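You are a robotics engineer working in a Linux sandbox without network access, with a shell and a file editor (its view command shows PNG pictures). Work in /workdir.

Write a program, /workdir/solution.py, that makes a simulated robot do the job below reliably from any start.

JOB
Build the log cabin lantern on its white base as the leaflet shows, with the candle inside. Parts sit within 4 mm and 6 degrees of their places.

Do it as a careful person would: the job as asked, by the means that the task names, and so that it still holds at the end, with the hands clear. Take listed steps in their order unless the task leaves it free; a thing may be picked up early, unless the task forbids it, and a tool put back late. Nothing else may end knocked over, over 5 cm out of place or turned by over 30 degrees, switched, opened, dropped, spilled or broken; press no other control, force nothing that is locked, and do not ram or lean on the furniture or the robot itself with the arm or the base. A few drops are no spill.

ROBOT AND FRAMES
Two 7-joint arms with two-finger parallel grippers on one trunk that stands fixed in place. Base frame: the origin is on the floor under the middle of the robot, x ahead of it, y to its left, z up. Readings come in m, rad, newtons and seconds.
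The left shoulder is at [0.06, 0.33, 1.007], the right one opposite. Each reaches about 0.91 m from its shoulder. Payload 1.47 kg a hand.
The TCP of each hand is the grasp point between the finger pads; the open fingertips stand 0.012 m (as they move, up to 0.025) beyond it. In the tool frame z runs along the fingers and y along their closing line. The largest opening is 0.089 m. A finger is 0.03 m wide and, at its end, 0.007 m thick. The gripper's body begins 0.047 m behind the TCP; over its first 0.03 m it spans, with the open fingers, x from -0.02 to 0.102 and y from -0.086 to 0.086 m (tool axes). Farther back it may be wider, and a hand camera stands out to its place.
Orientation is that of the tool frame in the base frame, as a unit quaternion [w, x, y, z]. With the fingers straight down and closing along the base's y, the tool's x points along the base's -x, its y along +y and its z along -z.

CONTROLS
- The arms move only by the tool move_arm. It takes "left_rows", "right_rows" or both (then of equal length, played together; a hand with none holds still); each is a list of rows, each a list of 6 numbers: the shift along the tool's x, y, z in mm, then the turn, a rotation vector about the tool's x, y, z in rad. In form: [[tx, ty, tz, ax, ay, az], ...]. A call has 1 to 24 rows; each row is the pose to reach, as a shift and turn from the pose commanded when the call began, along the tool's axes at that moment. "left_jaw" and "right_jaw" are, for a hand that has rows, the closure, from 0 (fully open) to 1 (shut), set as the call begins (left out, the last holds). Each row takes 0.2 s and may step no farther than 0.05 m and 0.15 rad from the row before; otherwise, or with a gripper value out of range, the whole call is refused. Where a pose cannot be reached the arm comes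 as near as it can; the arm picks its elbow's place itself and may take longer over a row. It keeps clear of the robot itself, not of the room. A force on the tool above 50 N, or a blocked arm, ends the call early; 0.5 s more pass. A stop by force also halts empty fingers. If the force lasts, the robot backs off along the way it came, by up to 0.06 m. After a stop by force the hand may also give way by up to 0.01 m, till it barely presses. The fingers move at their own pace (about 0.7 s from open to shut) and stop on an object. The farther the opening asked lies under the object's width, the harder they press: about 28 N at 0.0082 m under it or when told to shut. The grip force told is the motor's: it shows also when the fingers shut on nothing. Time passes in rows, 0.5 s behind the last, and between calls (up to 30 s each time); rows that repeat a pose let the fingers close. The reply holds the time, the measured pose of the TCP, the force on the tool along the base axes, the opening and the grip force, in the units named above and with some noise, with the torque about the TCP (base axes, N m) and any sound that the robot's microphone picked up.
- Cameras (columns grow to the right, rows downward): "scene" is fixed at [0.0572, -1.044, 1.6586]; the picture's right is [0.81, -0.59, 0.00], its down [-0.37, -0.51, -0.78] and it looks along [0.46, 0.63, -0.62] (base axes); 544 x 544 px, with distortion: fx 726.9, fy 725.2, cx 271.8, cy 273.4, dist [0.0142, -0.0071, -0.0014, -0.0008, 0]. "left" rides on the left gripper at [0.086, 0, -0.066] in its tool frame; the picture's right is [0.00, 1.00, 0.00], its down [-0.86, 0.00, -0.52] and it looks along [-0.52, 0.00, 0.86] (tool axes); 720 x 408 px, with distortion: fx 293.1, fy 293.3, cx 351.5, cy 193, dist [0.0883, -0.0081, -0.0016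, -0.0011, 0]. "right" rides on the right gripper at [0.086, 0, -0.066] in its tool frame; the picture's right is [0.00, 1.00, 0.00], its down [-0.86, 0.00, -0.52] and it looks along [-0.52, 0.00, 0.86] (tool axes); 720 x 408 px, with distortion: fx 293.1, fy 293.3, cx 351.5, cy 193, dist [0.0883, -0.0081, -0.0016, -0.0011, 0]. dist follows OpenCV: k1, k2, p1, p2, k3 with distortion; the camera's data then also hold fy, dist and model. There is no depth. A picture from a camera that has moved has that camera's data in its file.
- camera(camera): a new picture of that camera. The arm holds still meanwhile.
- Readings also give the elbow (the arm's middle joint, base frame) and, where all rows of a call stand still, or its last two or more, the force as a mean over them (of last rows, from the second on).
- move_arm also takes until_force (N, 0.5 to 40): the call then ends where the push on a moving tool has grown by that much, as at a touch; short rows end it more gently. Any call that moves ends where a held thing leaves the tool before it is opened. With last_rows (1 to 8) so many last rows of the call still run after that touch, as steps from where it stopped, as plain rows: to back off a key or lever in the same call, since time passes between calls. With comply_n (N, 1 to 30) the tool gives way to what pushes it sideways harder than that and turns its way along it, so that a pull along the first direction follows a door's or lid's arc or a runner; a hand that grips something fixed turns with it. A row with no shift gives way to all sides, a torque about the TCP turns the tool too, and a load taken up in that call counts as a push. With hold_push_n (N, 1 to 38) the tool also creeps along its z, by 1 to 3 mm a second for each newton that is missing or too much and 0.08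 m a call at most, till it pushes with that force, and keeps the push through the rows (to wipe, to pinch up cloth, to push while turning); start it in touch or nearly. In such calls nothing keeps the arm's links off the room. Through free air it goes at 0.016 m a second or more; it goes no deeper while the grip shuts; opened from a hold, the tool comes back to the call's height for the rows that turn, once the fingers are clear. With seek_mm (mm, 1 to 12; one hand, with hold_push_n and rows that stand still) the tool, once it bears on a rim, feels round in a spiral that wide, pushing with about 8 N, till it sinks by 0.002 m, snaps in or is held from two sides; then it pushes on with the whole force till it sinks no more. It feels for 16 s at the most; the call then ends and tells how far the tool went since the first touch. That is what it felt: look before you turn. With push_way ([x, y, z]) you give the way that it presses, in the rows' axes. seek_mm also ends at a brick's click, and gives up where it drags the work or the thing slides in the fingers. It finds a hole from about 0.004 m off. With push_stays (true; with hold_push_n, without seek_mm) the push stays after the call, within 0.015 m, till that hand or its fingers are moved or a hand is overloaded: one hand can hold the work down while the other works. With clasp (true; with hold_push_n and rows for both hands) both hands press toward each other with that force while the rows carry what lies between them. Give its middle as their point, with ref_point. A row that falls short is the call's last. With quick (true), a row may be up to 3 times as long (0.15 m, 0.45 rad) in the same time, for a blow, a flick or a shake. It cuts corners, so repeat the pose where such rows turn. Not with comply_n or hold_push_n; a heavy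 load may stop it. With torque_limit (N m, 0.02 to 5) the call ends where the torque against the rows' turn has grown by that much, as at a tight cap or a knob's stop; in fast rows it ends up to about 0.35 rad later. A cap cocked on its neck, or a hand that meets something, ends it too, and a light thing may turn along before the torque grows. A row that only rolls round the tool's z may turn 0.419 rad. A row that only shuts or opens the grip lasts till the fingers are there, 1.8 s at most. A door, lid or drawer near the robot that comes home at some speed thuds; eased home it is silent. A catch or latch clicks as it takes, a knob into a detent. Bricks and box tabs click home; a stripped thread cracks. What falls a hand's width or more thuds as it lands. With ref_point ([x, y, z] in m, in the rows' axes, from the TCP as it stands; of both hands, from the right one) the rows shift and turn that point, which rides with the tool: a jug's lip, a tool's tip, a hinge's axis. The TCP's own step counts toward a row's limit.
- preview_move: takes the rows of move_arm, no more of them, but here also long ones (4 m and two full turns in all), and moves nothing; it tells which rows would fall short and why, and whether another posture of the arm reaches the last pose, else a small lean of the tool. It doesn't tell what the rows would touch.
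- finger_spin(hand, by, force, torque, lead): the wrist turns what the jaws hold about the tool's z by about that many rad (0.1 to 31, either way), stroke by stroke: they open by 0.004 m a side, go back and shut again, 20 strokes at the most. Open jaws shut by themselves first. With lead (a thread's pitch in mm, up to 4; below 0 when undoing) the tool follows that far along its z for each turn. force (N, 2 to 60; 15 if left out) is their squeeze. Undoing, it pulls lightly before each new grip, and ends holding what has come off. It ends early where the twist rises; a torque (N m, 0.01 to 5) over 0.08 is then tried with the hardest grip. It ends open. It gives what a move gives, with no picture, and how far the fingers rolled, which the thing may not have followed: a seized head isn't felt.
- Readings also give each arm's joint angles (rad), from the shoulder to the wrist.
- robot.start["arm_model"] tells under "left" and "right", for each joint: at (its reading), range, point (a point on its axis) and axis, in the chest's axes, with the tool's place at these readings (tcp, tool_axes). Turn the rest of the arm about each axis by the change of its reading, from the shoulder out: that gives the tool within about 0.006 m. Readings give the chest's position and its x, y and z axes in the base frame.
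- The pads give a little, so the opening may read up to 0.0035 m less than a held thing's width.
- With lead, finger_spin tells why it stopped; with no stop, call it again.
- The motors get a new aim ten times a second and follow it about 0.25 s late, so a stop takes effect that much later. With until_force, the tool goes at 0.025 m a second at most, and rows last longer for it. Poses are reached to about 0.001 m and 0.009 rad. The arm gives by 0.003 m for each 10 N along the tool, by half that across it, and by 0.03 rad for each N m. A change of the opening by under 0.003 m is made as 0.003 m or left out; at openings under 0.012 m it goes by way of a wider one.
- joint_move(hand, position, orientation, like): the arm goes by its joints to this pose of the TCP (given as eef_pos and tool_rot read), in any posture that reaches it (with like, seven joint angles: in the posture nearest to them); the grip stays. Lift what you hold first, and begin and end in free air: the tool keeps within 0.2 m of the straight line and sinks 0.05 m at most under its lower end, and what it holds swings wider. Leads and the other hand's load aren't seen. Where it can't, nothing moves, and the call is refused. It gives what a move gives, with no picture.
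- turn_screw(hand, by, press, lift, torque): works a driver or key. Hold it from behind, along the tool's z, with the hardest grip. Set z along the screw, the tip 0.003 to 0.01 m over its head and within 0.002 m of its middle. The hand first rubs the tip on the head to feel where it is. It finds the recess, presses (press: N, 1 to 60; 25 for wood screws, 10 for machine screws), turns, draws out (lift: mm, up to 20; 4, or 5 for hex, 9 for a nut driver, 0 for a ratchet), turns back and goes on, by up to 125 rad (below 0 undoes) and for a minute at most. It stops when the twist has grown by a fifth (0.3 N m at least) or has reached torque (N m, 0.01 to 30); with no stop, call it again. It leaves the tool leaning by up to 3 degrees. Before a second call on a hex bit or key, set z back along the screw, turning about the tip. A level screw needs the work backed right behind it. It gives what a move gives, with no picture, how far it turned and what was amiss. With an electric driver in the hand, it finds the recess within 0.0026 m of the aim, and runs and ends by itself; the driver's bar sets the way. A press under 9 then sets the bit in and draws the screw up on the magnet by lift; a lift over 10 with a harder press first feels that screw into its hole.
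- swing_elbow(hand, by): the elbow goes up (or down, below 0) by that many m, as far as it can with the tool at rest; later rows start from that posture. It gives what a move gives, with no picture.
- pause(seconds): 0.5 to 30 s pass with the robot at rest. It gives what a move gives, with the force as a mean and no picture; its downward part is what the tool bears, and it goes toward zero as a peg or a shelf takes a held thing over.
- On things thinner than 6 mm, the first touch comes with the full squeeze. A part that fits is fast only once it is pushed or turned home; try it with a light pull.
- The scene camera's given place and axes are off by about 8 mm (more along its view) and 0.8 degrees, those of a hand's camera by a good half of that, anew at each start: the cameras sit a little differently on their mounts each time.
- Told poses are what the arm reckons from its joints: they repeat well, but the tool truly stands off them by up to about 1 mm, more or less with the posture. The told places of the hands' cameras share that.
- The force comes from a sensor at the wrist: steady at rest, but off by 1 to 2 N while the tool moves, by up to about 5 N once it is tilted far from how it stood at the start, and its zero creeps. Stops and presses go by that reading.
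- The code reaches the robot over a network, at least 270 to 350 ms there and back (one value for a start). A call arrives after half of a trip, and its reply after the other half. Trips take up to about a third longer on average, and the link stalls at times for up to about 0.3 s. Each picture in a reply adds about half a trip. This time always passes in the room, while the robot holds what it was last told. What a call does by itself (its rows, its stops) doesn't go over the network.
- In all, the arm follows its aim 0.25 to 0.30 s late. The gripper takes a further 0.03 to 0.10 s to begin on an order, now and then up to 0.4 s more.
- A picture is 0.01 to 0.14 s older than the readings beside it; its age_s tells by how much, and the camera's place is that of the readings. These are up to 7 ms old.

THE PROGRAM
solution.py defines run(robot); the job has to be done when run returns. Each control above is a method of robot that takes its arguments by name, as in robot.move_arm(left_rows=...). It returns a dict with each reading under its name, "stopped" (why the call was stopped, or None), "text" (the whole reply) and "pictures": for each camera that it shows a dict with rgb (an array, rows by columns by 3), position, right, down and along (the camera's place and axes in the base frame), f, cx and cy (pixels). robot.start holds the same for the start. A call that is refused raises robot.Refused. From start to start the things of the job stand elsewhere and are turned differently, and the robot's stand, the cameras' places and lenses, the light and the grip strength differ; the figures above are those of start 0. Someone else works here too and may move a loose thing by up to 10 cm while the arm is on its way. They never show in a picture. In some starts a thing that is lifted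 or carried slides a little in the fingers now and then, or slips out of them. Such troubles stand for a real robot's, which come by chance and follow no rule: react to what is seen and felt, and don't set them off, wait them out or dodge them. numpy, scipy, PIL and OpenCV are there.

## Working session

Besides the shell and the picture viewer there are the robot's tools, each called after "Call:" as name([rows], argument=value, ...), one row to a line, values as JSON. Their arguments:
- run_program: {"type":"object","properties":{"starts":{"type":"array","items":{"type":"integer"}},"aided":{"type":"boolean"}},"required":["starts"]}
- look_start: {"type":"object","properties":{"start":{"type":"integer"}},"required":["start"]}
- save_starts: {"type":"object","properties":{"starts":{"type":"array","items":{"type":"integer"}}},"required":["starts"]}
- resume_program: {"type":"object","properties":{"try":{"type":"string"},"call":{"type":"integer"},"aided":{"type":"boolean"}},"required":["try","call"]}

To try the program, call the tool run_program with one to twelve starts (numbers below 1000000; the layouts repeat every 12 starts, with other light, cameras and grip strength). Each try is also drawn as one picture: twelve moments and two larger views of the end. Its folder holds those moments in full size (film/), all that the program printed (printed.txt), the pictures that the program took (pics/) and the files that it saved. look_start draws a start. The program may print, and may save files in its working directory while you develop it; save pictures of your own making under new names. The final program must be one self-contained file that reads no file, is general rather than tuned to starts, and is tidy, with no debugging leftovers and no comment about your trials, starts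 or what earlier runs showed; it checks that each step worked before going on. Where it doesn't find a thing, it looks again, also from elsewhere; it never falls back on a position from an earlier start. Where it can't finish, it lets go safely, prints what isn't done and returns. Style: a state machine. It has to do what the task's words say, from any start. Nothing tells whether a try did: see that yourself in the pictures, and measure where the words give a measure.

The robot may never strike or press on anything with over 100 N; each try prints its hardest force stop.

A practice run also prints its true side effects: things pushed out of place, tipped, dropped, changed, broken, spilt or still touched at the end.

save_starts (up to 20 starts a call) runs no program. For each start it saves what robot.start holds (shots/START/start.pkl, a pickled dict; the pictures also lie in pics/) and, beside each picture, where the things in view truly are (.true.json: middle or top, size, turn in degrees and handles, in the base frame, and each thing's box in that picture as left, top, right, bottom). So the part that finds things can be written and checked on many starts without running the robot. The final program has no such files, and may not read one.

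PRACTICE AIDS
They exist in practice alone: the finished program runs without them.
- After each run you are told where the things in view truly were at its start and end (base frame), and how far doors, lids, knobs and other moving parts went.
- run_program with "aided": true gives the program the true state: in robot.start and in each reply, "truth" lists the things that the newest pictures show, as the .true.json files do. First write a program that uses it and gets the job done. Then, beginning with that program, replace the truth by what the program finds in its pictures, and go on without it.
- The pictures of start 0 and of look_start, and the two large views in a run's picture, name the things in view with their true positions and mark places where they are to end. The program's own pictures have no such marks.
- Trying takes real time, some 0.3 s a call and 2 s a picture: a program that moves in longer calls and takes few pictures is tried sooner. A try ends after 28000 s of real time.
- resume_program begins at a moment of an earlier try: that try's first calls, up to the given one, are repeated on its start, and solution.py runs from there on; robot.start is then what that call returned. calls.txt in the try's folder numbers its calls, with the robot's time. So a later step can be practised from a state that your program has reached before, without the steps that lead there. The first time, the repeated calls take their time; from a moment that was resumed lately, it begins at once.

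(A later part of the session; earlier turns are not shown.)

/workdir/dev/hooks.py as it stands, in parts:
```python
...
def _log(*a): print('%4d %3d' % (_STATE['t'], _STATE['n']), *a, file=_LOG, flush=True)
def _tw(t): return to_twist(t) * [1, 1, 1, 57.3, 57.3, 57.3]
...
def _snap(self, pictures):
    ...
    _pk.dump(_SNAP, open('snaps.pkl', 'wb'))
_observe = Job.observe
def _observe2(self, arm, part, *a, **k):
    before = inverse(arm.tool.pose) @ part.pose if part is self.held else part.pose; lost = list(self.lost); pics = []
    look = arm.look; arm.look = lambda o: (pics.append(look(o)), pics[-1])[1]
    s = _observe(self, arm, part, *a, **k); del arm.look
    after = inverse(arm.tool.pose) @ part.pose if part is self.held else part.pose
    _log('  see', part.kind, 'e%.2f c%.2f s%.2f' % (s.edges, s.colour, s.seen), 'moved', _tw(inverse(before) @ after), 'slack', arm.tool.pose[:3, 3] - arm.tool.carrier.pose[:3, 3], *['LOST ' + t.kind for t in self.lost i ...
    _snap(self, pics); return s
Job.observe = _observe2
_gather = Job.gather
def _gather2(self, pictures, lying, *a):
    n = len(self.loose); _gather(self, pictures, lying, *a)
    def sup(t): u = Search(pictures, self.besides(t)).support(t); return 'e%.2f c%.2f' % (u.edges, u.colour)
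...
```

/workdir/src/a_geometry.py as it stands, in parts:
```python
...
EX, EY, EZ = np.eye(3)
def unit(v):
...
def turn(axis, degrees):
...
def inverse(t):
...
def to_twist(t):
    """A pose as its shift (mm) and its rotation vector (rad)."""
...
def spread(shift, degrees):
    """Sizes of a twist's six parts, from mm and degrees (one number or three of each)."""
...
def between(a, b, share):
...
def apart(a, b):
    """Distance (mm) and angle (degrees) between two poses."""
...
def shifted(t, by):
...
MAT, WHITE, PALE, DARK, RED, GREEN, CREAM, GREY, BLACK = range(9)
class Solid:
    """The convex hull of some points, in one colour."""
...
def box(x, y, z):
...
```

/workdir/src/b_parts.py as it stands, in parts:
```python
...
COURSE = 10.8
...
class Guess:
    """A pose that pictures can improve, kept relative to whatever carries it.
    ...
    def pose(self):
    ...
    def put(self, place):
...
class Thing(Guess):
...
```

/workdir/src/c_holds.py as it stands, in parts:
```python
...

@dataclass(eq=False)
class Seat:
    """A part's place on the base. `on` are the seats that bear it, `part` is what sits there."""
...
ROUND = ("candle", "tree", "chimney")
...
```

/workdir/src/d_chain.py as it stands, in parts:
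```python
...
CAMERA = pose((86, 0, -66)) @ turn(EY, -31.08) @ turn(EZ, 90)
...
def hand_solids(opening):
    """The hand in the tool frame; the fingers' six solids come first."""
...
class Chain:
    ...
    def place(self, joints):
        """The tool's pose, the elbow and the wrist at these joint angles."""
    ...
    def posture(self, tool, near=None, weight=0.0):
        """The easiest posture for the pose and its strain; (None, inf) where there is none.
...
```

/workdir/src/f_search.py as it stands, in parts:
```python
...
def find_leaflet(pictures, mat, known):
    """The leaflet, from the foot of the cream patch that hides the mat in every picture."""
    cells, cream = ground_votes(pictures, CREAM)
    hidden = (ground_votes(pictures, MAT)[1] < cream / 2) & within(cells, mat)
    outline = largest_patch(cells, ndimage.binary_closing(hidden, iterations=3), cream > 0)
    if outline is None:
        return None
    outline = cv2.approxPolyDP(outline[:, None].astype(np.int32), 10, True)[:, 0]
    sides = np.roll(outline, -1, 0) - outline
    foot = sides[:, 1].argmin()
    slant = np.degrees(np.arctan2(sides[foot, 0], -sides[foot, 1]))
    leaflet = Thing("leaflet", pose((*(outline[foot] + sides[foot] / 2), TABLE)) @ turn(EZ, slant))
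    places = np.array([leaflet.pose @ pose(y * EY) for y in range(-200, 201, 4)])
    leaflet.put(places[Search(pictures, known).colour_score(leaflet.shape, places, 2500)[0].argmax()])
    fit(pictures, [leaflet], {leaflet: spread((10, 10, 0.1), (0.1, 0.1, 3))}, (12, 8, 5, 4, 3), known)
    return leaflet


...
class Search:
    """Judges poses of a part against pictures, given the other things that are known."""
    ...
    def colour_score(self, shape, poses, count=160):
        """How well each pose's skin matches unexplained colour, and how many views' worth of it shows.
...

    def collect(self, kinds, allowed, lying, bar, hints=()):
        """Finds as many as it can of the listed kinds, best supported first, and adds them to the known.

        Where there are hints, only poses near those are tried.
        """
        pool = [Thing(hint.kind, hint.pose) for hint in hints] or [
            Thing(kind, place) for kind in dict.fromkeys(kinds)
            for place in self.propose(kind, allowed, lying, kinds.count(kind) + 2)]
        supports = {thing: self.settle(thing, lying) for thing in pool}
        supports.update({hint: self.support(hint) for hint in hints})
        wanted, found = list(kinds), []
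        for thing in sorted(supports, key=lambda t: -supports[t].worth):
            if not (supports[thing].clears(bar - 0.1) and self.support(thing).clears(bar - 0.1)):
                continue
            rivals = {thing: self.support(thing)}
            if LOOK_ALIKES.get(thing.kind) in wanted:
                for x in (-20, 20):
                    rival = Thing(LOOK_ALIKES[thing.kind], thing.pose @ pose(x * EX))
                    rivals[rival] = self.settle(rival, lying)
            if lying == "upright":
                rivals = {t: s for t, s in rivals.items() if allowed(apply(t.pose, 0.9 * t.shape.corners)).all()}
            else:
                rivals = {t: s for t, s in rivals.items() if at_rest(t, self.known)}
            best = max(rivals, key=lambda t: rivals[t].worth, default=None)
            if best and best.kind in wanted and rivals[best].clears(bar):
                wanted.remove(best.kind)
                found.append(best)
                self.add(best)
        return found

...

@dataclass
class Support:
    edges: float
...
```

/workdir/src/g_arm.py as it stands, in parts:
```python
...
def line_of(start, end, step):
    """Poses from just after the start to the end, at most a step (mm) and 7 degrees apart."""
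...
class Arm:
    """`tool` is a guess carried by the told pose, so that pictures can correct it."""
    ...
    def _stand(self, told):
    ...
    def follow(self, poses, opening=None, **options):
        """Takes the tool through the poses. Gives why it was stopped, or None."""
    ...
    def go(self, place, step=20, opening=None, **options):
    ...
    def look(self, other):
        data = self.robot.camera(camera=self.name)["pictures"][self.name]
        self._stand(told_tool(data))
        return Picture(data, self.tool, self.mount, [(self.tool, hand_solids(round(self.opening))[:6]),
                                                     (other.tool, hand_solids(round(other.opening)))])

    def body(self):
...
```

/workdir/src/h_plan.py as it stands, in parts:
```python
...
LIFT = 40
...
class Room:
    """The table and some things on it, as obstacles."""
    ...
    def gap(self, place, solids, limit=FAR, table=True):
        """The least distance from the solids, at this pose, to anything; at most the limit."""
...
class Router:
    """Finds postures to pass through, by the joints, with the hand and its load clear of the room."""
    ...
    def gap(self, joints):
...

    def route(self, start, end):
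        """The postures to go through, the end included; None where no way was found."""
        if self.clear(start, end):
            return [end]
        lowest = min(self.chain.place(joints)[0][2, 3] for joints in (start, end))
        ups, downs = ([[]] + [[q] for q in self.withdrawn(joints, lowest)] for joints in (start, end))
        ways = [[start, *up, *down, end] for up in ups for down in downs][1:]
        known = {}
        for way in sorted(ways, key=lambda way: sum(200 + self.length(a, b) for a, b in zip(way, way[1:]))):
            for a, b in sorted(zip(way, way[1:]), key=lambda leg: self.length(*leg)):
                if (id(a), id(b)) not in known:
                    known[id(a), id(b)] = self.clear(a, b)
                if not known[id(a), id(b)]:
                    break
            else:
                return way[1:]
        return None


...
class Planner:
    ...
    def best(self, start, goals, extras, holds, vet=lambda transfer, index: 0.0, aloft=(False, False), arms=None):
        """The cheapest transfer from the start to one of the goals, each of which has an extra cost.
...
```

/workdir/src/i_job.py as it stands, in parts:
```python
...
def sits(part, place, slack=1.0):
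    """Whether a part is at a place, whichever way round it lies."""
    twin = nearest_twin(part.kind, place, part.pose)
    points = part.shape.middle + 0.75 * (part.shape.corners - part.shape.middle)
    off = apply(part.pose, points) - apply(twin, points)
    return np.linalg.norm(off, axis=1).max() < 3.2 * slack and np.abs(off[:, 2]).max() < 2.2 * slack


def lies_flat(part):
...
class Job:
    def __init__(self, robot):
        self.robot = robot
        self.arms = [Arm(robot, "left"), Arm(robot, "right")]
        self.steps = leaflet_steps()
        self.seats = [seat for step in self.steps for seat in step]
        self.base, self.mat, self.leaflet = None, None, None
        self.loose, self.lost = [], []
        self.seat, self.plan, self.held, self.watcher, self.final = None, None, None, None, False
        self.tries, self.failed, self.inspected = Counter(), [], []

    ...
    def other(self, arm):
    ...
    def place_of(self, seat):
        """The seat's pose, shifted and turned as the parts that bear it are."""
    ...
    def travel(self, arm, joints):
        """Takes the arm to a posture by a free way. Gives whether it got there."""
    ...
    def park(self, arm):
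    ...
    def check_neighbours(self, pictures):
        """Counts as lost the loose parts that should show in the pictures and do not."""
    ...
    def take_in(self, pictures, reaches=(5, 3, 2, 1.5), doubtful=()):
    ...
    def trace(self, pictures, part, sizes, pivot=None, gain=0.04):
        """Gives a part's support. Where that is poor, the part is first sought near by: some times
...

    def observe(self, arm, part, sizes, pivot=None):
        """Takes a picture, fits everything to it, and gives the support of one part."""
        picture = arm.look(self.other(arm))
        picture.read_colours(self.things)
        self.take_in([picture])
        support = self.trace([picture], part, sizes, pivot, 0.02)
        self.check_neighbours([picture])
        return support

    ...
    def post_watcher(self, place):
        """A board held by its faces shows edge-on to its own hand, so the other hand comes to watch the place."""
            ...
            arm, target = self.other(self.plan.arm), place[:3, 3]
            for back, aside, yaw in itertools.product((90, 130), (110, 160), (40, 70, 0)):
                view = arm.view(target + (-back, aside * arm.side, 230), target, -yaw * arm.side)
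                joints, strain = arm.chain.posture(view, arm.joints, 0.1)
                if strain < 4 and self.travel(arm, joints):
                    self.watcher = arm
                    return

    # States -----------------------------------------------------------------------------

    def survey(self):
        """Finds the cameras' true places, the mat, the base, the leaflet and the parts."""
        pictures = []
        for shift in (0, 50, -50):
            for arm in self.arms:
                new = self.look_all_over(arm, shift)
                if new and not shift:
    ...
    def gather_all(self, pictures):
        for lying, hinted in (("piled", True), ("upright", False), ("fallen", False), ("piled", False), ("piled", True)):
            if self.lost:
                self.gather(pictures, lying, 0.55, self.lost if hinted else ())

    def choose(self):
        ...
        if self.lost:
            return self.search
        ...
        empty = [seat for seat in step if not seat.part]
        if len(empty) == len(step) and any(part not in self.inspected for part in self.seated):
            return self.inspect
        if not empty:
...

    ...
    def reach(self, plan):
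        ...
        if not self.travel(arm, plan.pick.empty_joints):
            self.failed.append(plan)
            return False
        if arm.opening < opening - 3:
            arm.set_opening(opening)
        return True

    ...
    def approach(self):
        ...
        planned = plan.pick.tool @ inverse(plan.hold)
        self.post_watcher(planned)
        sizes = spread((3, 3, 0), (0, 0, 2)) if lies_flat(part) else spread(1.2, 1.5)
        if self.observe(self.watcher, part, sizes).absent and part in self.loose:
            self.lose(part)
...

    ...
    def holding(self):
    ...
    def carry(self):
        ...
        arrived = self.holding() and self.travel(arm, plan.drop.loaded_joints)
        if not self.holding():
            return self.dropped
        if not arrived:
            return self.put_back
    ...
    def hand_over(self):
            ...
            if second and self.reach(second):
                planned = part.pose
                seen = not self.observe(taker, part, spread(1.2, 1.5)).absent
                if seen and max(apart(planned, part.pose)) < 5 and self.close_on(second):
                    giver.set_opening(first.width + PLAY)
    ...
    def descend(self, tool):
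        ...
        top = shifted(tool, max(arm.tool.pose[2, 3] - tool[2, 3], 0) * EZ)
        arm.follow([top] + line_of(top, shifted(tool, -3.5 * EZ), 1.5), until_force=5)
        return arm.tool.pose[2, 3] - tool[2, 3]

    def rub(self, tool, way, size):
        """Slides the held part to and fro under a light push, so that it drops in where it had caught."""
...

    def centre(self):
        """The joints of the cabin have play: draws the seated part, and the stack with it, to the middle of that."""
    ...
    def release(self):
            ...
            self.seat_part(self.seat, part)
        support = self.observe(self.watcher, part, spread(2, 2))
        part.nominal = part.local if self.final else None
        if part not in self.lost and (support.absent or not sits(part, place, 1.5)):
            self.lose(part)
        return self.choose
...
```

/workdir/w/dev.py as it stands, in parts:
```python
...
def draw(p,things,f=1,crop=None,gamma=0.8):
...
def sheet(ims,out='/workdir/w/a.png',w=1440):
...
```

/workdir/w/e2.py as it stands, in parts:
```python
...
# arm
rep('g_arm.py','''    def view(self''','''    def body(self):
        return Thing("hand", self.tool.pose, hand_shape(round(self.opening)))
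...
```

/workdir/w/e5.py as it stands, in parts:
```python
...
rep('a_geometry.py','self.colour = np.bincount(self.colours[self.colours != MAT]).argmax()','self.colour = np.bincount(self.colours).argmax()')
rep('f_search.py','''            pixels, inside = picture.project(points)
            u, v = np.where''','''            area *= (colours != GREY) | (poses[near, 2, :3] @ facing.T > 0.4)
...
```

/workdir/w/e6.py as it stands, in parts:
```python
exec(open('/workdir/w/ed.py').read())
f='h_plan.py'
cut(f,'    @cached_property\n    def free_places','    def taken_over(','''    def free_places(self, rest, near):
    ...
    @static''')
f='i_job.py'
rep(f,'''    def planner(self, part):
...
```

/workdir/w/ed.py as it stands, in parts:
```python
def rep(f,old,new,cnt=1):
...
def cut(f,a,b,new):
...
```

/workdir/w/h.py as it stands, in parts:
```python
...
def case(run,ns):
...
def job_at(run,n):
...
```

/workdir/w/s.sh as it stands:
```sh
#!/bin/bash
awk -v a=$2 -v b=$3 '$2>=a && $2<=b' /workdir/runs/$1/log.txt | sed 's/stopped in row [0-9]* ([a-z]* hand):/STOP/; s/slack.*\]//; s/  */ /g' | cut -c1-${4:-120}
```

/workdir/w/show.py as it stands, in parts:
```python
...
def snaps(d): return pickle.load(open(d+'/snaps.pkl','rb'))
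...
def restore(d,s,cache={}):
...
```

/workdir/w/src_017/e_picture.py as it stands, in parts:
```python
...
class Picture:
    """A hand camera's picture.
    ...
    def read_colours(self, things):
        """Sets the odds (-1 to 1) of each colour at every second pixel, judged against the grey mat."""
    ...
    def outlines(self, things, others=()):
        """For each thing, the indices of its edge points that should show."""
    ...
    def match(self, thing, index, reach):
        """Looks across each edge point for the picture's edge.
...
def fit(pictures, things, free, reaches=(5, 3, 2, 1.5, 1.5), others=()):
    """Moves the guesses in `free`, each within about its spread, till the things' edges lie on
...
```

View /workdir/w/a.png

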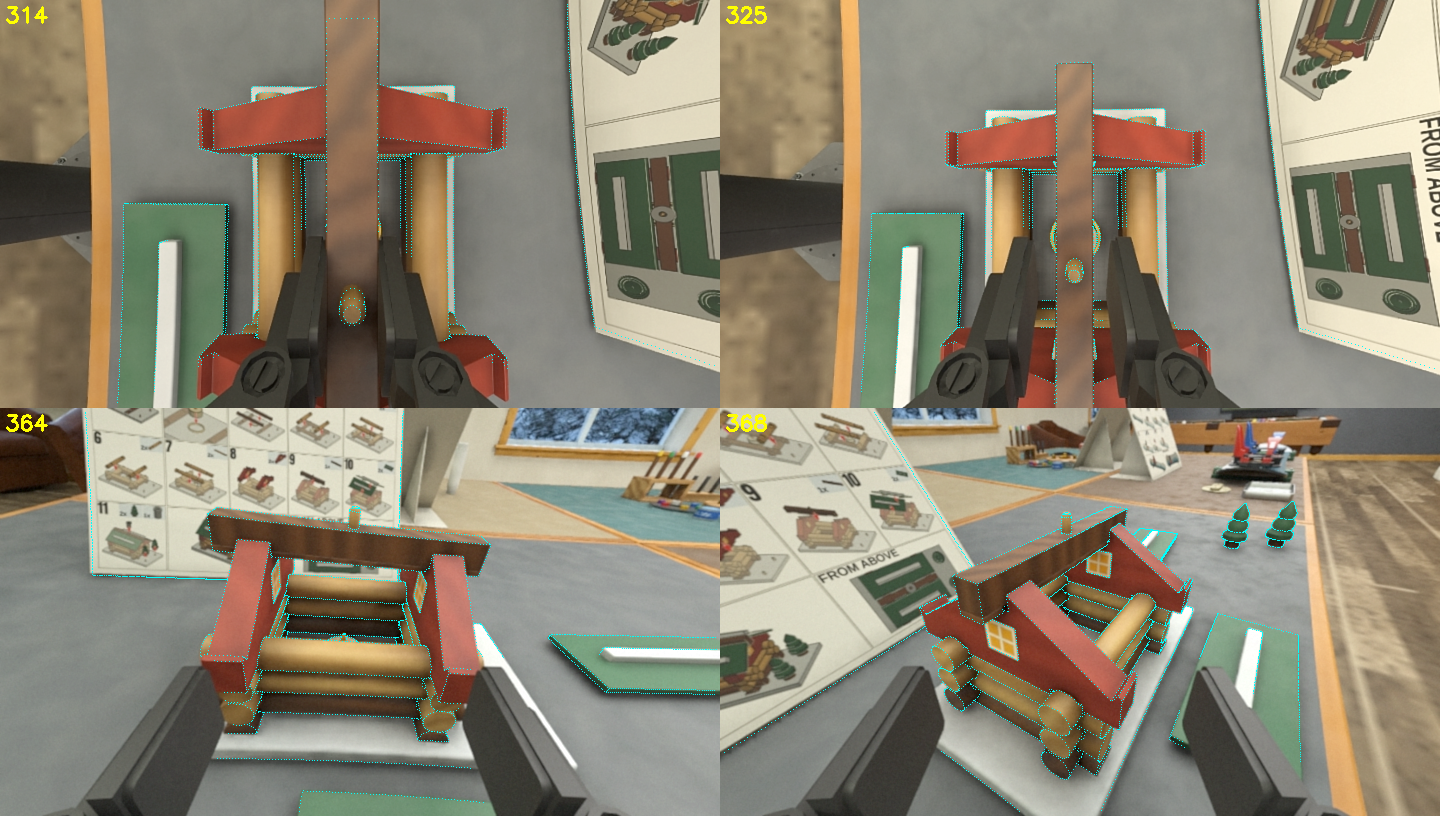

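```bash
cd /workdir; w/s.sh 020_start24 284 330 130 | grep -v -E "join|gather [a-z]* \[\]|^ *[0-9]+ [0-9]+ [A-Z_]+$" | head -42; python3 w/show.py 020_start24 297 299 303 319 >/dev/null; cp w/a.png w/b.png;  python3 w/show.py 020_start25 365 ; python3 - <<'E'
import cv2,numpy as np
cv2.imwrite('/workdir/w/a.png',np.vstack([cv2.imread('/workdir/w/b.png'),cv2.imread('/workdir/w/a.png')]))
E
```

```text
 613 285 insp ok pale log [ 0. 0.7 0.2 1.6 -0.1 -0.2] e0.39 c0.44 s0.62 abs 0.3
 613 285 insp ok short log [-0.1 1.6 0.5 1.8 -0.1 0.5] e0.13 c0.27 s0.39 abs 1.4
 613 285 insp ok gable [-1.1 0.1 0.2 0.3 -0. -0.3] e0.82 c0.74 s1.89 abs 1.2
 613 285 insp ok gable [ 0.1 0.4 0.4 0. -0.2 -0.3] e0.81 c0.75 s1.90 abs 0.7
 613 285 plan ridge [ 919.6 -343.7 739.6] STAGE [ 720. -580. 740.] right z [ 8. -3. -5.] [ 0. -9. -5.] w 8 at [-5.6 -9.6 52.3] cos
 618 286 move r 1 [ 624. -159.6 880.2] F [ 0.3 -0.3 -0.9] w17.1 
 628 290 see ridge e0.72 c0.44 s0.45 moved [-1.6 -0.2 -0.4 2.3 -0.3 0.1] 
 633 291 move r 10 [ 906.7 -337.4 790.9] F [0. 0.3 0.3] w17.1 
 634 292 move r 1 [ 906.8 -337.6 790.9] F [0. 0.1 1.4] w8.1 
 636 293 move r 7 [ 906.7 -337.7 839.5] F [-0.2 0.4 -1.5] w8.1 
 638 295 see ridge e0.90 c0.54 s0.48 moved [ 0.1 -1. 0.1 -2. 0.1 -0.2] 
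 642 296 move r 10 [ 720. -568.7 808.4] F [-0.2 0.2 -1.2] w8.1 
 642 297 see ridge e0.56 c0.58 s0.49 moved [ 1.2 2. -3. 3.6 -1.4 -0.4] 
 644 298 move r 2 [ 720.6 -570.9 813.4] F [ 0.6 0.1 -1.4] w8.1 
 644 299 see ridge e0.50 c0.60 s0.49 moved [ 0.4 0.1 -0.7 0. -0.1 -0.1] 
 649 300 move r 15 [ 720.5 -570.5 793.5] F [0.6 0.9 0.5] w8.1 
 649 300 height -2.8
 650 301 move r 1 [ 720. -570.6 792.8] F [ 0. -0.1 -0.9] w16.8 
 652 302 move r 4 [ 720.1 -570.5 822.7] F [-0.1 -0.1 -1.1] w16.8 
 652 303 see ridge e0.64 c0.64 s0.47 moved [ 1. -1.5 -4. 0. -2.1 0. ] 
 652 303 lose ridge [ 718.3 -579.6 736. ]
 657 305 move r 1 [ 632. -606.3 964.2] F [ 0.5 0.5 -0.6] w88.5 
 661 308 VIEWS 2 of 3
 661 308 gather upright [('ridge', array([ 705. , -560.6, 759.6]), array([ 0., -0., 1.]), 'e0.62 c0.78')]
 661 308 plan ridge [ 705. -560.6 740. ] final [709.7 -23. 861.9] right z [ 5. 2. -9.] [-0. 5. -9.] w 18 at [-5.3 -0. 34.1] cost 0
 664 309 move r 1 [ 552.5 -651.8 899. ] F [ 0.3 0.1 -1. ] w27.7 
 667 311 see ridge e0.66 c0.83 s0.90 moved [-0. 0.1 -0.5 -0.1 -0.3 -0. ] 
 672 312 move r 16 [ 699.4 -562.5 772.5] F [ 0.3 0.6 -0.8] w27.7 
 673 313 move r 1 [ 699.2 -562.7 772.5] F [ 0.1 0.5 -0.8] w17.9 
 675 314 move r 7 [ 699. -562.3 822.3] F [ 0.1 0.4 -1.3] w17.9 
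 679 317 see ridge e0.69 c0.69 s0.71 moved [-0.3 -0.4 1.2 -0.8 -0.2 -0.1] 
 683 318 move r 10 [709. -29.7 912.6] F [ 0.2 0.6 -1.3] w17.9 
 683 319 see ridge e0.62 c0.70 s0.72 moved [-0.1 -0.8 -0.4 -1.3 -1.6 -0. ] 
 685 320 move r 2 [709. -29.2 913.4] F [ 0.1 0.7 -1.4] w17.9 
 685 321 see ridge e0.62 c0.67 s0.71 moved [-0. -0. 0.6 -0.1 0.5 -0. ] 
 688 322 move r 15 [710.4 -28.4 907.8] F [0.2 0.6 0. ] w17.9 STOP the force on the tool changed by as much as was asked; the 
 688 322 height 11.3
 692 323 move r 13 [708.8 -28.8 906. ] F [ 0.1 0.1 -1.7] w17.9 
 694 324 move r 10 [709.8 -27.9 903.8] F [-0.3 -0.1 -0.8] w17.9 STOP the force on the tool changed by as much as was asked; the 
 694 324 height 7.3
 698 325 move r 13 [709.4 -28.4 902.3] F [ 0. 0.3 -1.1] w17.9 
 700 326 move r 8 [709.9 -28.5 896.2] F [-1.1 -0.5 2.9] w17.9 
```

View /workdir/w/a.png

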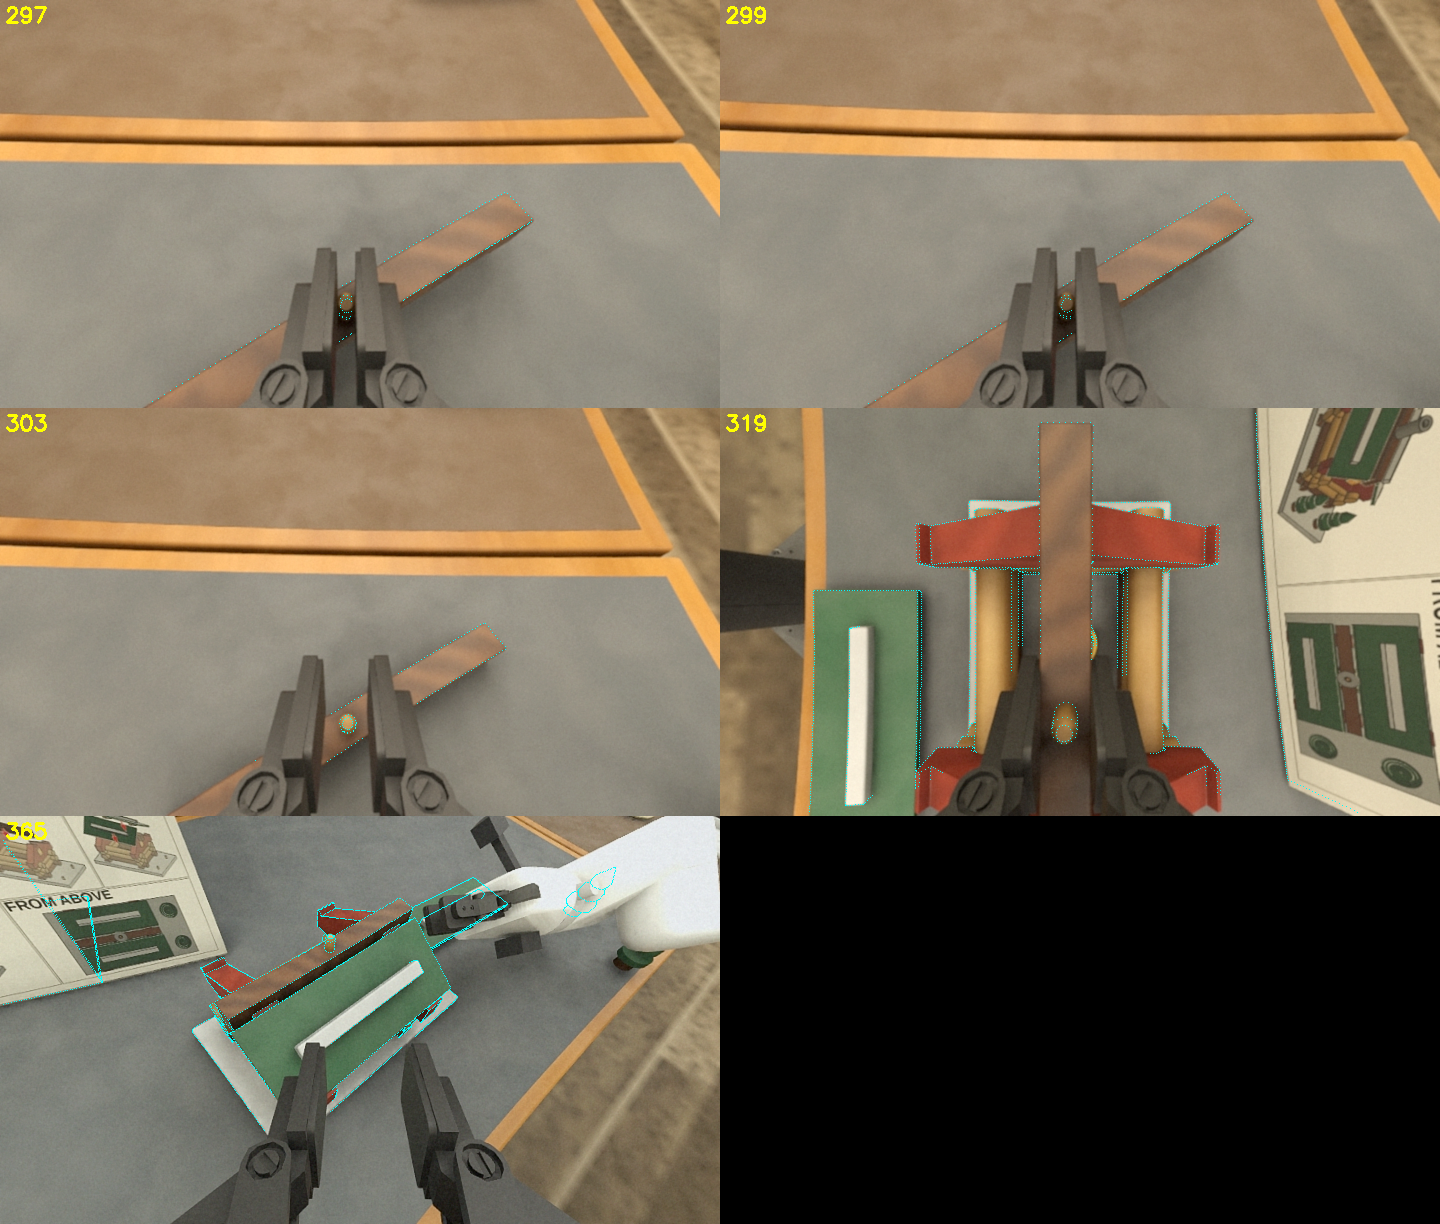

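```bash
cd /workdir; for d in runs/020* runs/017* runs/013*; do echo $d $(grep -m1 '  survey' $d/log.txt | cut -c18-50); done; cat > w/t35.py <<'E'
exec(open('/workdir/w/h.py').read())
j=job_at('020_start25',int(sys.argv[1])); 
print([a.joints for a in j.arms],[a.tool.pose[:3,3] for a in j.arms])
a=np.array([1.9,0.3,-2.3,2.2,0.3,1.2,-0.5]); b=np.array([-0.8,0.6,1.,2.2,-1.2,0.6,1.2])
arm=j.arms[1]; j.arms[0]._stand(j.arms[0].park)
r=Router(Room(j.things+[j.arms[0].body()]),arm)
for s in np.linspace(0,1,9):
    q=a+(b-a)*s; t,e,w=arm.chain.place(q); print(t[:3,3],e,w,'%.0f'%r.gap(q))
E
ls runs/020_start25 | grep state | tr '\n' ' '; w/s.sh 020_start25 94 106 130 | grep -v route
```

```text
runs/020_start24 19 [] [875.7 69.5] [array([-1.8
runs/020_start25 19 [] [965.1 353.4] [array([-3.4
runs/020_start27 19 [] [929. 69.1] [array([ 0.5
runs/020_start29 19 [] [899.2 139.1] [array([ 2.1
runs/020_start30 19 [] [931. 90.4] [array([ 0.6
runs/020_start33 19 [] [966.4 29.7] [array([-2.4
runs/020_start34 19 [] [892. 118.] [array([-3. ,
runs/020_start35 19 [] [951.7 80.2] [array([-2.3
runs/017_start5 19 [] [904.5 115.1] [array([ 1.4
runs/017_start6 18 ['candle'] [930.2 90.7] [arr
runs/017_start7 19 [] [919.8 72.6] [array([-3.5
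runs/017_start8 19 [] [927.8 184.5] [array([-2.4
runs/013_start1 19 [] [967. 356.7] [array([-0.8
runs/013_start2 19 [] [875.4 238.5] [array([-5.1
runs/013_start3 19 [] [927.3 65.9] [array([ 0.7
runs/013_start4 19 [] [938.8 95.8] [array([-6.1
state_019.pkl state_035.pkl state_043.pkl state_058.pkl state_072.pkl state_089.pkl state_097.pkl state_099.pkl state_115.pkl state_132.pkl state_140.pkl state_157.pkl state_172.pkl state_180.pkl state_195.pkl state_209.pkl state_217.pkl state_234.pkl state_250.pkl state_258.pkl state_273.pkl state_290.pkl state_299.pkl state_314.pkl state_332.pkl state_341.pkl state_359.pkl state_365.pkl state_374.pkl state_395.pkl state_414.pkl state_422.pkl state_437.pkl state_454.pkl state_471.pkl state_480.pkl  209 94 join l 0 [ 561.4 -17.8 1030.8] F [-0.2 -0.1 -0.2] w88.4 
 216 95 join l 0 [625.4 114.1 930.3] F [-0.1 0.3 -0.7] w88.4 
 218 96 join l 0 [625.8 114.5 879.3] F [ 0.4 0.3 -0.4] w88.4 
 218 97 insp ok dark log [ 0.1 0.5 -0. 1.5 -0.1 -0. ] e0.75 c0.71 s1.89 abs 0.2
 218 97 insp ok dark log [-0.1 -0.7 -0.1 0.8 -0.1 -0.1] e0.88 c0.67 s1.86 abs 0.9
 218 97 CHOOSE
 218 97 plan short log [ 591.1 -240. 740.1] final [708. 48.5 767.1] right z [ 3. -0. -9.] [ 3. 0. -9.] w 22.8 at [-5.7 -0. 29.9] c
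 218 97 APPROACH
 223 98 join l 0 [449.8 450.3 980. ] F [-0.1 0.5 0. ] w88.4 
 225 99 move r 1 [ 450. -450.3 980.1] F [-0.3 0.3 -0.2] w32.0 
 225 99 CHOOSE
 225 99 plan short log [ 578.5 -299.2 740. ] final [708. 48.5 767.1] right z [ 3. 0. -9.] [ 3. 0. -9.] w 22.8 at [-5.7 -0. 29.9] c
 225 99 APPROACH
 225 99 CHOOSE
 225 99 plan short log [ 588.3 -354.6 739.9] final [708. 48.5 767.1] right z [ 3. 0. -9.] [ 3. 0. -9.] w 22.8 at [-5.7 -0. 29.9] c
 225 99 APPROACH
 225 99 CHOOSE
 225 99 plan short log [ 591.1 -240. 740.1] final [708. 48.5 767.1] left z [ 5. -1. -9.] [ 5. 0. -9.] w 22.8 at [-4.9 -0. 30.4] co
 225 99 APPROACH
 252 100 move l 1 [449.8 450.1 979.9] F [-0.1 0.6 0. ] w31.6 
 256 101 join l 0 [ 532. -181. 971.1] F [-0.1 0. -0.1] w31.6 
 258 102 join l 0 [ 585.5 -239.9 811.3] F [ 0. -0.2 -0.1] w31.6 
 258 103 see short log e0.94 c0.86 s0.99 moved [ 0. 0.2 0. 0. -0. 0. ] 
 258 103 GRASP
 262 104 move l 13 [ 586.9 -238.1 769.5] F [-0.3 -0.1 0.9] w31.6 
 264 105 move l 1 [ 587.2 -237.7 769.7] F [-0.1 1.6 3. ] w22.8 
 264 105 CARRY
 266 106 move l 6 [ 586.9 -238.2 809. ] F [0.1 0. 0. ] w22.8 
```

```bash
cd /workdir; OMP_NUM_THREADS=1 python3 w/t35.py 99; cat > w/t36.py <<'E'
exec(open('/workdir/w/h.py').read())
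ims=[]
for run in ('020_start25','013_start2','017_start8','020_start33'):
    d=glob.glob('/workdir/runs/'+run)[0]; S={}
    for s in snaps(d): S.setdefault(s['n'],s)
    ns=sorted(S)[:8]
    for n in (ns[1],ns[3],ns[7]):
        p,T=restore(d,S[n]); ims.append(cv2.resize(draw(p,[t for t in T if t.kind=='leaflet'],2),None,fx=1/3,fy=1/3,interpolation=cv2.INTER_AREA))
sheet(ims)
E
python3 w/t36.py
```

```text
[array([-2.18,  0.53,  2.06,  2.21, -0.49,  1.24,  0.11]), array([ 1.93,  0.32, -2.31,  2.22,  0.26,  1.16, -0.52])] [array([449.8, 450.3, 980. ]), array([ 450. , -450.3,  980.1])]
[ 449.19 -445.26  978.34] [  79.75 -267.19 1297.17] [ 386.96 -422.63 1227.99] 40
[ 450.66 -467.17  946.25] [ 110.47 -248.98 1288.8 ] [ 415.76 -392.37 1191.  ] 40
[ 454.63 -483.97  904.63] [ 147.05 -242.52 1277.71] [ 441.55 -372.27 1137.15] 40
[ 459.26 -489.16  851.49] [ 184.45 -249.88 1265.08] [ 458.55 -359.5  1074.88] 37
[ 463.73 -475.5   791.04] [ 217.29 -270.99 1252.54] [ 464.88 -348.18 1015.76] 15
[ 471.21 -437.25  735.91] [ 240.78 -303.82 1241.84] [ 463.89 -333.34  972.26] -39
[ 489.19 -375.41  705.5 ] [ 251.17 -345.02 1234.49] [ 461.79 -314.91  955.1 ] -67
[ 524.04 -302.25  719.91] [ 245.84 -390.38 1231.41] [ 462.57 -298.68  970.75] -50
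[ 571.86 -238.62  791.54] [ 223.18 -434.9  1232.67] [ 463.49 -292.76 1019.65] 7
```

View /workdir/w/a.png

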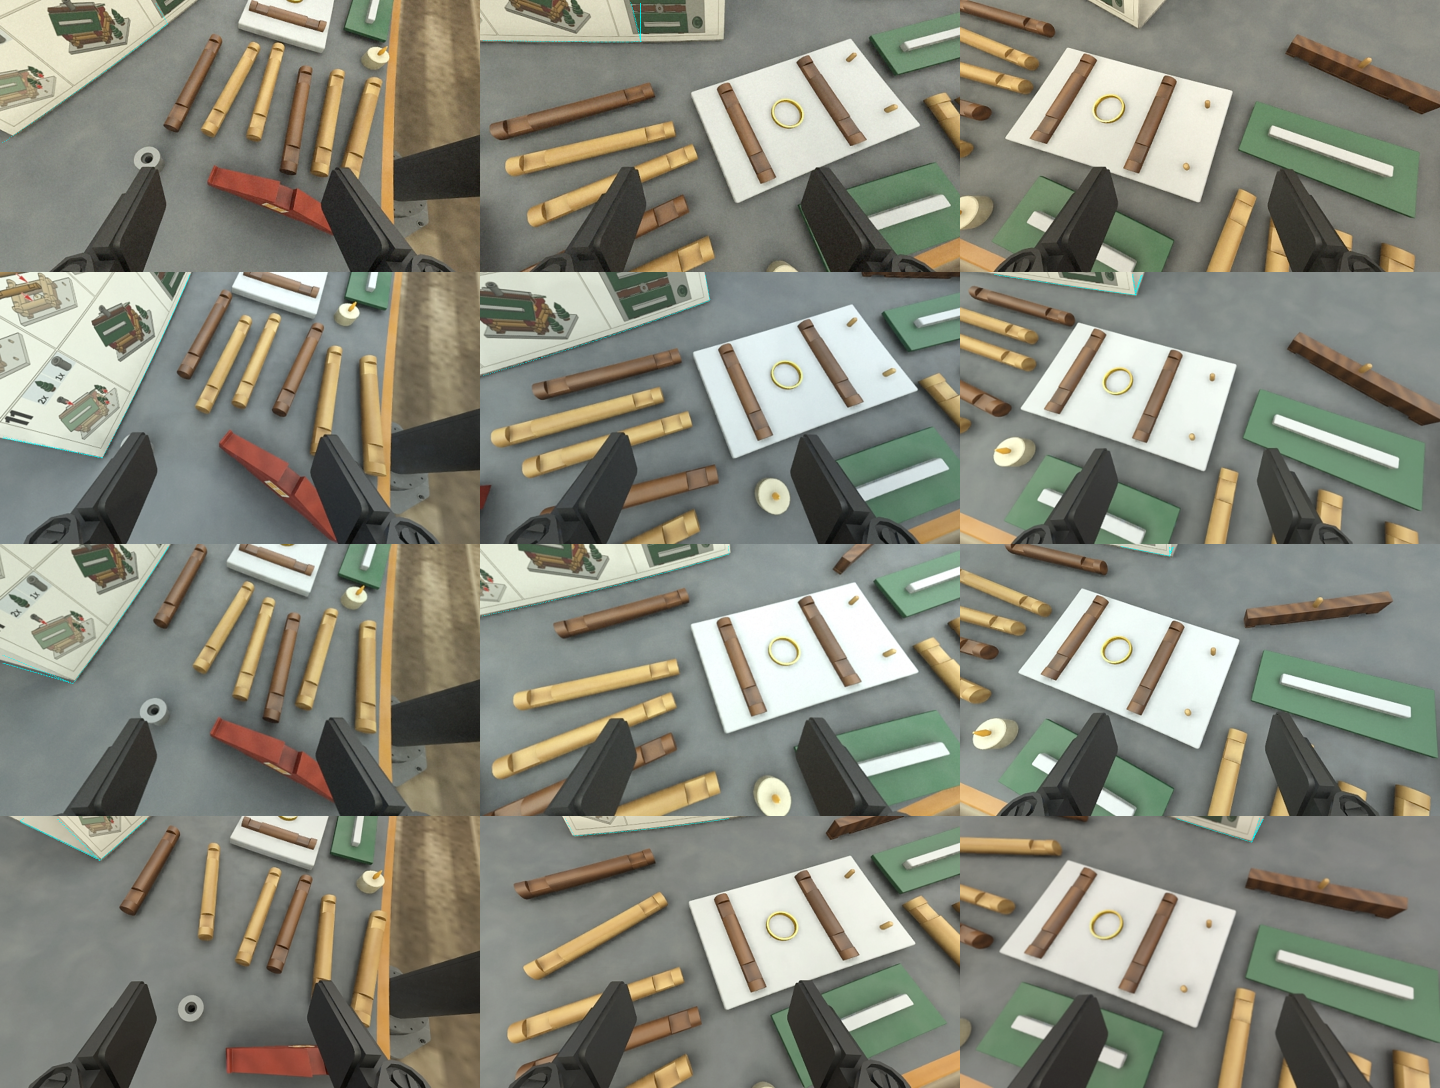

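```bash
cd /workdir; w/s.sh 020_start30 229 246 130 | grep -E "plan|see|lose|gather|height|move . 1 " | head; cat > w/t37.py <<'E'
exec(open('/workdir/w/h.py').read())
ims=[]
for n in (232,):
    (p,),T=case('020_start30',[n]); ims+=[draw(p,[],2,(230,470,0,300)),draw(p,T,2,(230,470,0,300))]
sheet(ims,w=960)
E
python3 w/t37.py
```

```text
 508 229 see short log e0.84 c0.44 s0.99 moved [ 0.2 -0.4 0.2 -0.1 0.1 -0. ] 
 508 229 plan short log [ 610.3 -415.6 739.6] final [734.1 70.2 788.2] right z [ 5. 0. -9.] [ 5. 0. -9.] w 22.8 at [15.1 -0. 30.4]
 513 232 see short log e0.77 c0.84 s0.83 moved [-0.2 0.1 0. -0. 0. 0.1] 
 519 234 move r 1 [ 625.3 -414.9 770.6] F [-0.2 -0.4 -0.9] w22.7 
 526 238 see short log e0.77 c0.43 s0.67 moved [ 0.1 0. -1.3 0.1 -1. -0.2] 
 529 240 see short log e0.83 c0.41 s0.66 moved [-0.2 -0.1 -0.3 0. -0. -0.1] 
 534 241 height 0.4
 536 242 move r 1 [748.6 71.3 819.4] F [-0.5 -0.3 -1.2] w31.5 
 538 244 see short log e0.73 c0.38 s0.81 moved [ 0.4 -0.1 0.1 -0.1 0. 0.3] 
```

View /workdir/w/a.png

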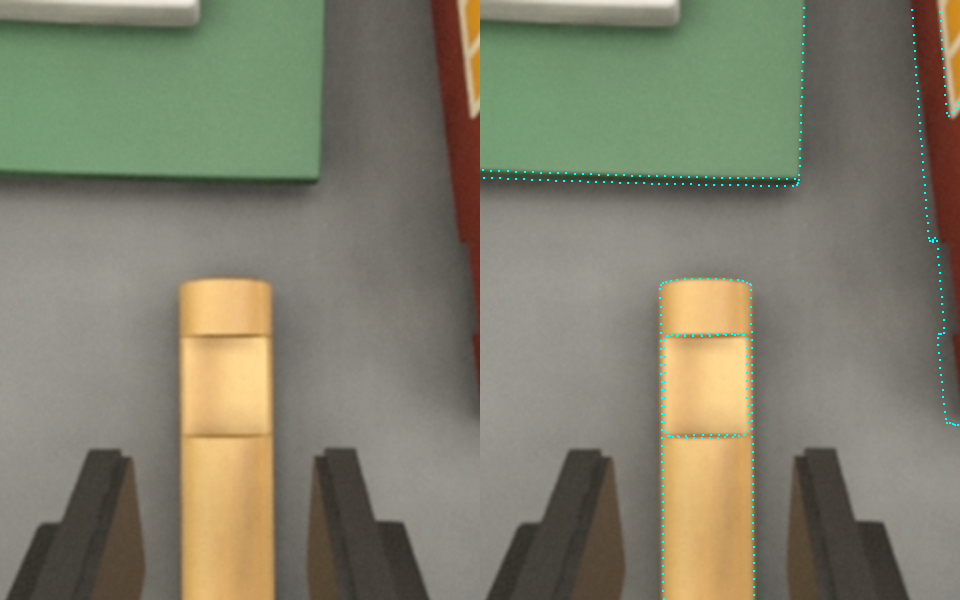

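```bash
cd /workdir; python3 - <<'E'
exec(open('/workdir/w/ed.py').read())
# roll scan
rep('f_search.py','''    def collect(self, kinds''','''    def find_roll(self, log):
        """A log can lie rolled by any angle: sets the one at which its ends and notches match best."""
        def score(trial):
            total = 0
            for picture in self.pictures:
                index = picture.outlines([trial], self.known)[0]
                index = index[np.abs(trial.shape.points[index, 0]) > trial.shape.radius - 40]
                if len(index) > 3:
                    _, _, offsets, weights = picture.match(trial, index, 2)
                    total += np.sum(weights * np.exp(-(offsets / 0.9) ** 2) - 0.25)
            return total

        scores = {log: score(log) + 10}
        for roll in range(10, 180, 10):
            trial = Thing(log.kind, pose(-COURSE * EZ))
            trial.carrier = Guess(log.pose @ pose(COURSE * EZ) @ turn(EX, roll))
            fit(self.pictures, [trial], {trial.carrier: spread(1, (4, 0.5, 0.5))}, (3, 2, 1.5), self.known)
            scores[trial] = score(trial)
        log.put(max(scores, key=scores.get).pose)

    def collect(self, kinds''')
rep('f_search.py','''                wanted.remove(best.kind)
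''','''                if best.kind.endswith("log"):
                    self.find_roll(best)
                wanted.remove(best.kind)
''')
rep('f_search.py','''    leaflet.put(places[Search(pictures, known).colour_score(leaflet.shape, places, 2500)[0].argmax()])
''','''    scores, seen = Search(pictures, known).colour_score(leaflet.shape, places, 2500)
    leaflet.put(places[np.argmax(scores * seen)])
''')
rep('i_job.py','''(("piled", True), ("upright", False), ("fallen", False), ("piled", False), ("piled", True)):''','''(("upright", 0), ("piled", 1), ("fallen", 0), ("piled", 0), ("piled", 1)):''')
# forearm as occluder
rep('g_arm.py','''        return Picture(data, self.tool, self.mount, [(self.tool, hand_solids(round(self.opening))[:6]),
                                                     (other.tool, hand_solids(round(other.opening)))])
''','''        forearm = Solid(np.vstack([joint + box(*[(-55, 55)] * 3) for joint in other.chain.place(other.joints)[1:]]), BLACK)
        return Picture(data, self.tool, self.mount, [(self.tool, hand_solids(round(self.opening))[:6]),
                                                     (other.tool, hand_solids(round(other.opening))), (Guess(), [forearm])])
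''')
# router: waypoints halfway
rep('h_plan.py','''    def route(self, start, end):''','''    def halfway(self, start, end):
        """Free postures about halfway between two, with the tool raised."""
        a, b = (self.chain.place(joints)[0] for joints in (start, end))
        turned_half = self.chain.place((start + end) / 2)[0][:3, :3]
        tools = [pose((a + b)[:3, 3] / 2 + rise * EZ, rotation)
                 for rise in (80, 200) for rotation in (between(a, b, 0.5)[:3, :3], turned_half)]
        postures = [self.chain.posture(tool, (start + end) / 2, 3)[0] for tool in tools]
        return [joints for joints in postures if joints is not None and self.gap(joints) > self.margin]

    def route(self, start, end):''')
rep('h_plan.py','''        ways = [[start, *up, *down, end] for up in ups for down in downs][1:]
''','''        ways = [[start, *up, *down, end] for up in ups for down in downs][1:]
        ways += [[start, *up, middle, *down, end] for middle in self.halfway(start, end) for up in ups for down in downs]
''')
# watchers
rep('i_job.py','self.seat, self.plan, self.held, self.watcher, self.final = None, None, None, None, False','self.seat, self.plan, self.held, self.watchers, self.final = None, None, None, [], False')
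cut('i_job.py','    def observe(self, arm, part','    # States ---','''    def observe(self, arms, part):
        """Takes a picture with each of the arms, fits everything to them, and gives the support of one part."""
        sizes, pivot = spread((3, 3, 0), (0, 0, 2)) if lies_flat(part) else spread(1.6, 1.8), None
        if part is self.held:
            sizes, pivot = spread((3, 0.1, 3), (1, 4, 0.3)), inverse(part.local)
        pictures = [arm.look(self.other(arm)) for arm in arms]
        for picture in pictures:
            picture.read_colours(self.things)
        self.take_in(pictures)
        support = self.trace(pictures, part, sizes, pivot, 0.02)
        self.check_neighbours(pictures)
        return support

    def observe_held(self):
        """Sees whether the part has slid in the fingers.

        Its own hand's camera judges its distance poorly, so from that alone a slight change is not believed.
        """
        arm, part = self.plan.arm, self.held
        grip, local = arm.grip.local, part.local
        support = self.observe(self.watchers, part)
        change = to_twist(arm.grip.local @ part.local @ inverse(grip @ local) @ grip)[:3] - grip[:3, 3]
        sight = unit(grip[:3, 3] - CAMERA[:3, 3])
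        across, angle = np.linalg.norm(np.cross(change, sight)), apart(arm.grip.local @ part.local, grip @ local)[1]
        if self.watchers == [arm] and across < 1.2 and abs(change @ sight) < 2.5 and angle < 2:
            arm.grip.local, part.local = grip, local
        return support

    def post_watchers(self, place):
        """A hand does not see a board that it holds by the faces, nor the ridge's notches.
        For those, the other hand comes to watch the place."""
        plan, helper, target, views = self.plan, self.other(self.plan.arm), place[:3, 3], []
        if plan.part.kind == "board" and abs(plan.hold[2, 1]) > 0.9:
            views = [((-back, aside, 230), 0, yaw) for back, aside, yaw in box((90, 130), (110, 160), (40, 70, 0))]
        elif plan.part.kind == "ridge" and self.held and self.final:
            views = [((-210, aside, up), 25, aside / 4) for up in (95, 130) for aside in (20, 80, 140)]
        self.watchers = [plan.arm]
        for (x, y, z), below, yaw in views:
            view = helper.view(target + (x, y * helper.side, z), target - below * EZ, -yaw * helper.side)
            joints, strain = helper.chain.posture(view, helper.joints, 0.1)
            if strain < 4 and self.travel(helper, joints):
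                self.watchers = [plan.arm, helper] if below else [helper]
                break

''')
rep('i_job.py','self.post_watcher(','self.post_watchers(',0)
rep('i_job.py','''        sizes = spread((3, 3, 0), (0, 0, 2)) if lies_flat(part) else spread(1.2, 1.5)
        if self.observe(self.watcher, part, sizes).absent and''','''        if self.observe(self.watchers, part).absent and''')
rep('i_job.py','''                planned = part.pose
                seen = not self.observe(taker, part, spread(1.2, 1.5)).absent
''','''                planned = part.pose
                seen = not self.observe([taker], part).absent
''')
rep('i_job.py','''        support = self.observe(self.watcher, part, spread(2, 2))
        part.nominal = part.local if self.final else None
        if part not in self.lost and (support.absent or not sits(part, place, 1.5)):
''','''        support = self.observe(self.watchers, part)
        part.nominal = part.local if self.final else None
        if part not in self.lost and (plan in self.failed or support.absent or not sits(part, place, 1.5)):
''')
rep('i_job.py','''        if len(empty) == len(step) and any(part not in self.inspected for part in self.seated):
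''','''        if any(seat.part and seat.part not in self.inspected for seat in self.seats if seat not in step):
''')
rep('i_job.py','''        self.failed.append(plan)
        self.park(self.other(arm))
        if not plan.pick.aloft:''','''        self.failed.append(plan)
        self.inspected = [part for part in self.inspected if all(part is not seat.part for seat in self.seat.on)]
        self.park(self.other(arm))
        if not plan.pick.aloft:''')
rep('i_job.py','''        arm.follow([top] + line_of(top, shifted(tool, -3.5 * EZ), 1.5), until_force=5)
''','''        arm.follow([top] + line_of(top, shifted(tool, (-3.5 if self.final else -8) * EZ), 1.5), until_force=5)
''')
cut('i_job.py','''        if not self.holding():
            return self.dropped
        if height > 3.5:''','''    def centre(''','''        caught = height > 3.5
        if self.final and part.kind == "ridge" and not caught and not self.seen_seated():
            self.rub(tool, along, 2.6)
            caught = not self.seen_seated()
        if not self.holding():
            return self.dropped
        if caught:
            arm.go(shifted(tool, LIFT * EZ), 6)
            self.tries[self.seat] += 1
            return self.line_up if self.tries[self.seat] % 4 else self.put_back
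        return self.centre if self.final and part.kind not in ("board", *ROUND) else self.release

    def seen_seated(self):
        """Whether the held part shows in its seat; one that turns in the fingers can seem so by its height alone."""
        self.observe_held()
        return sits(self.held, self.place_of(self.seat), 0.85)

''')
rep('i_job.py','''    return np.linalg.norm(off, axis=1).max() < 3.2 * slack and np.abs(off[:, 2]).max() < 2.2 * slack
''','''    highest = 2.9 if part.kind in ("board", *ROUND) else 2.2
    return np.linalg.norm(off, axis=1).max() < 3.2 * slack and np.abs(off[:, 2]).max() < highest * slack
''')
rep('h_plan.py','''@dataclass
class Transfer:''','''@dataclass(eq=False)
class Transfer:''')
# hooks
cut('/workdir/dev/hooks.py','_observe = Job.observe','_gather = Job.gather','''_observe = Job.observe
def _observe2(self, arms, part):
    hand = next((a for a in self.arms if part.carrier is a.grip), None); arm = arms[0]
    before = inverse(hand.tool.pose) @ part.pose if hand else part.pose; lost = list(self.lost); pics = []
    for a in arms: a.look = lambda o, a=a: (pics.append(Arm.look(a, o)), pics[-1])[1]
    s = _observe(self, arms, part)
    for a in arms: del a.look
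    after = inverse(hand.tool.pose) @ part.pose if hand else part.pose
    _log('  see', part.kind, 'e%.2f c%.2f s%.2f' % (s.edges, s.colour, s.seen), 'moved', _tw(inverse(before) @ after), 'slack', arm.tool.pose[:3, 3] - arm.tool.carrier.pose[:3, 3], *['LOST ' + t.kind for t in self.lost if t not in lost])
    _snap(self, pics); return s
Job.observe = _observe2
''')
E
cat w/t10b.py; grep -n "watcher\b" src/*.py
```

```text
exec(open('/workdir/w/t10.py').read().replace("pickle.dump(out","#"))
```

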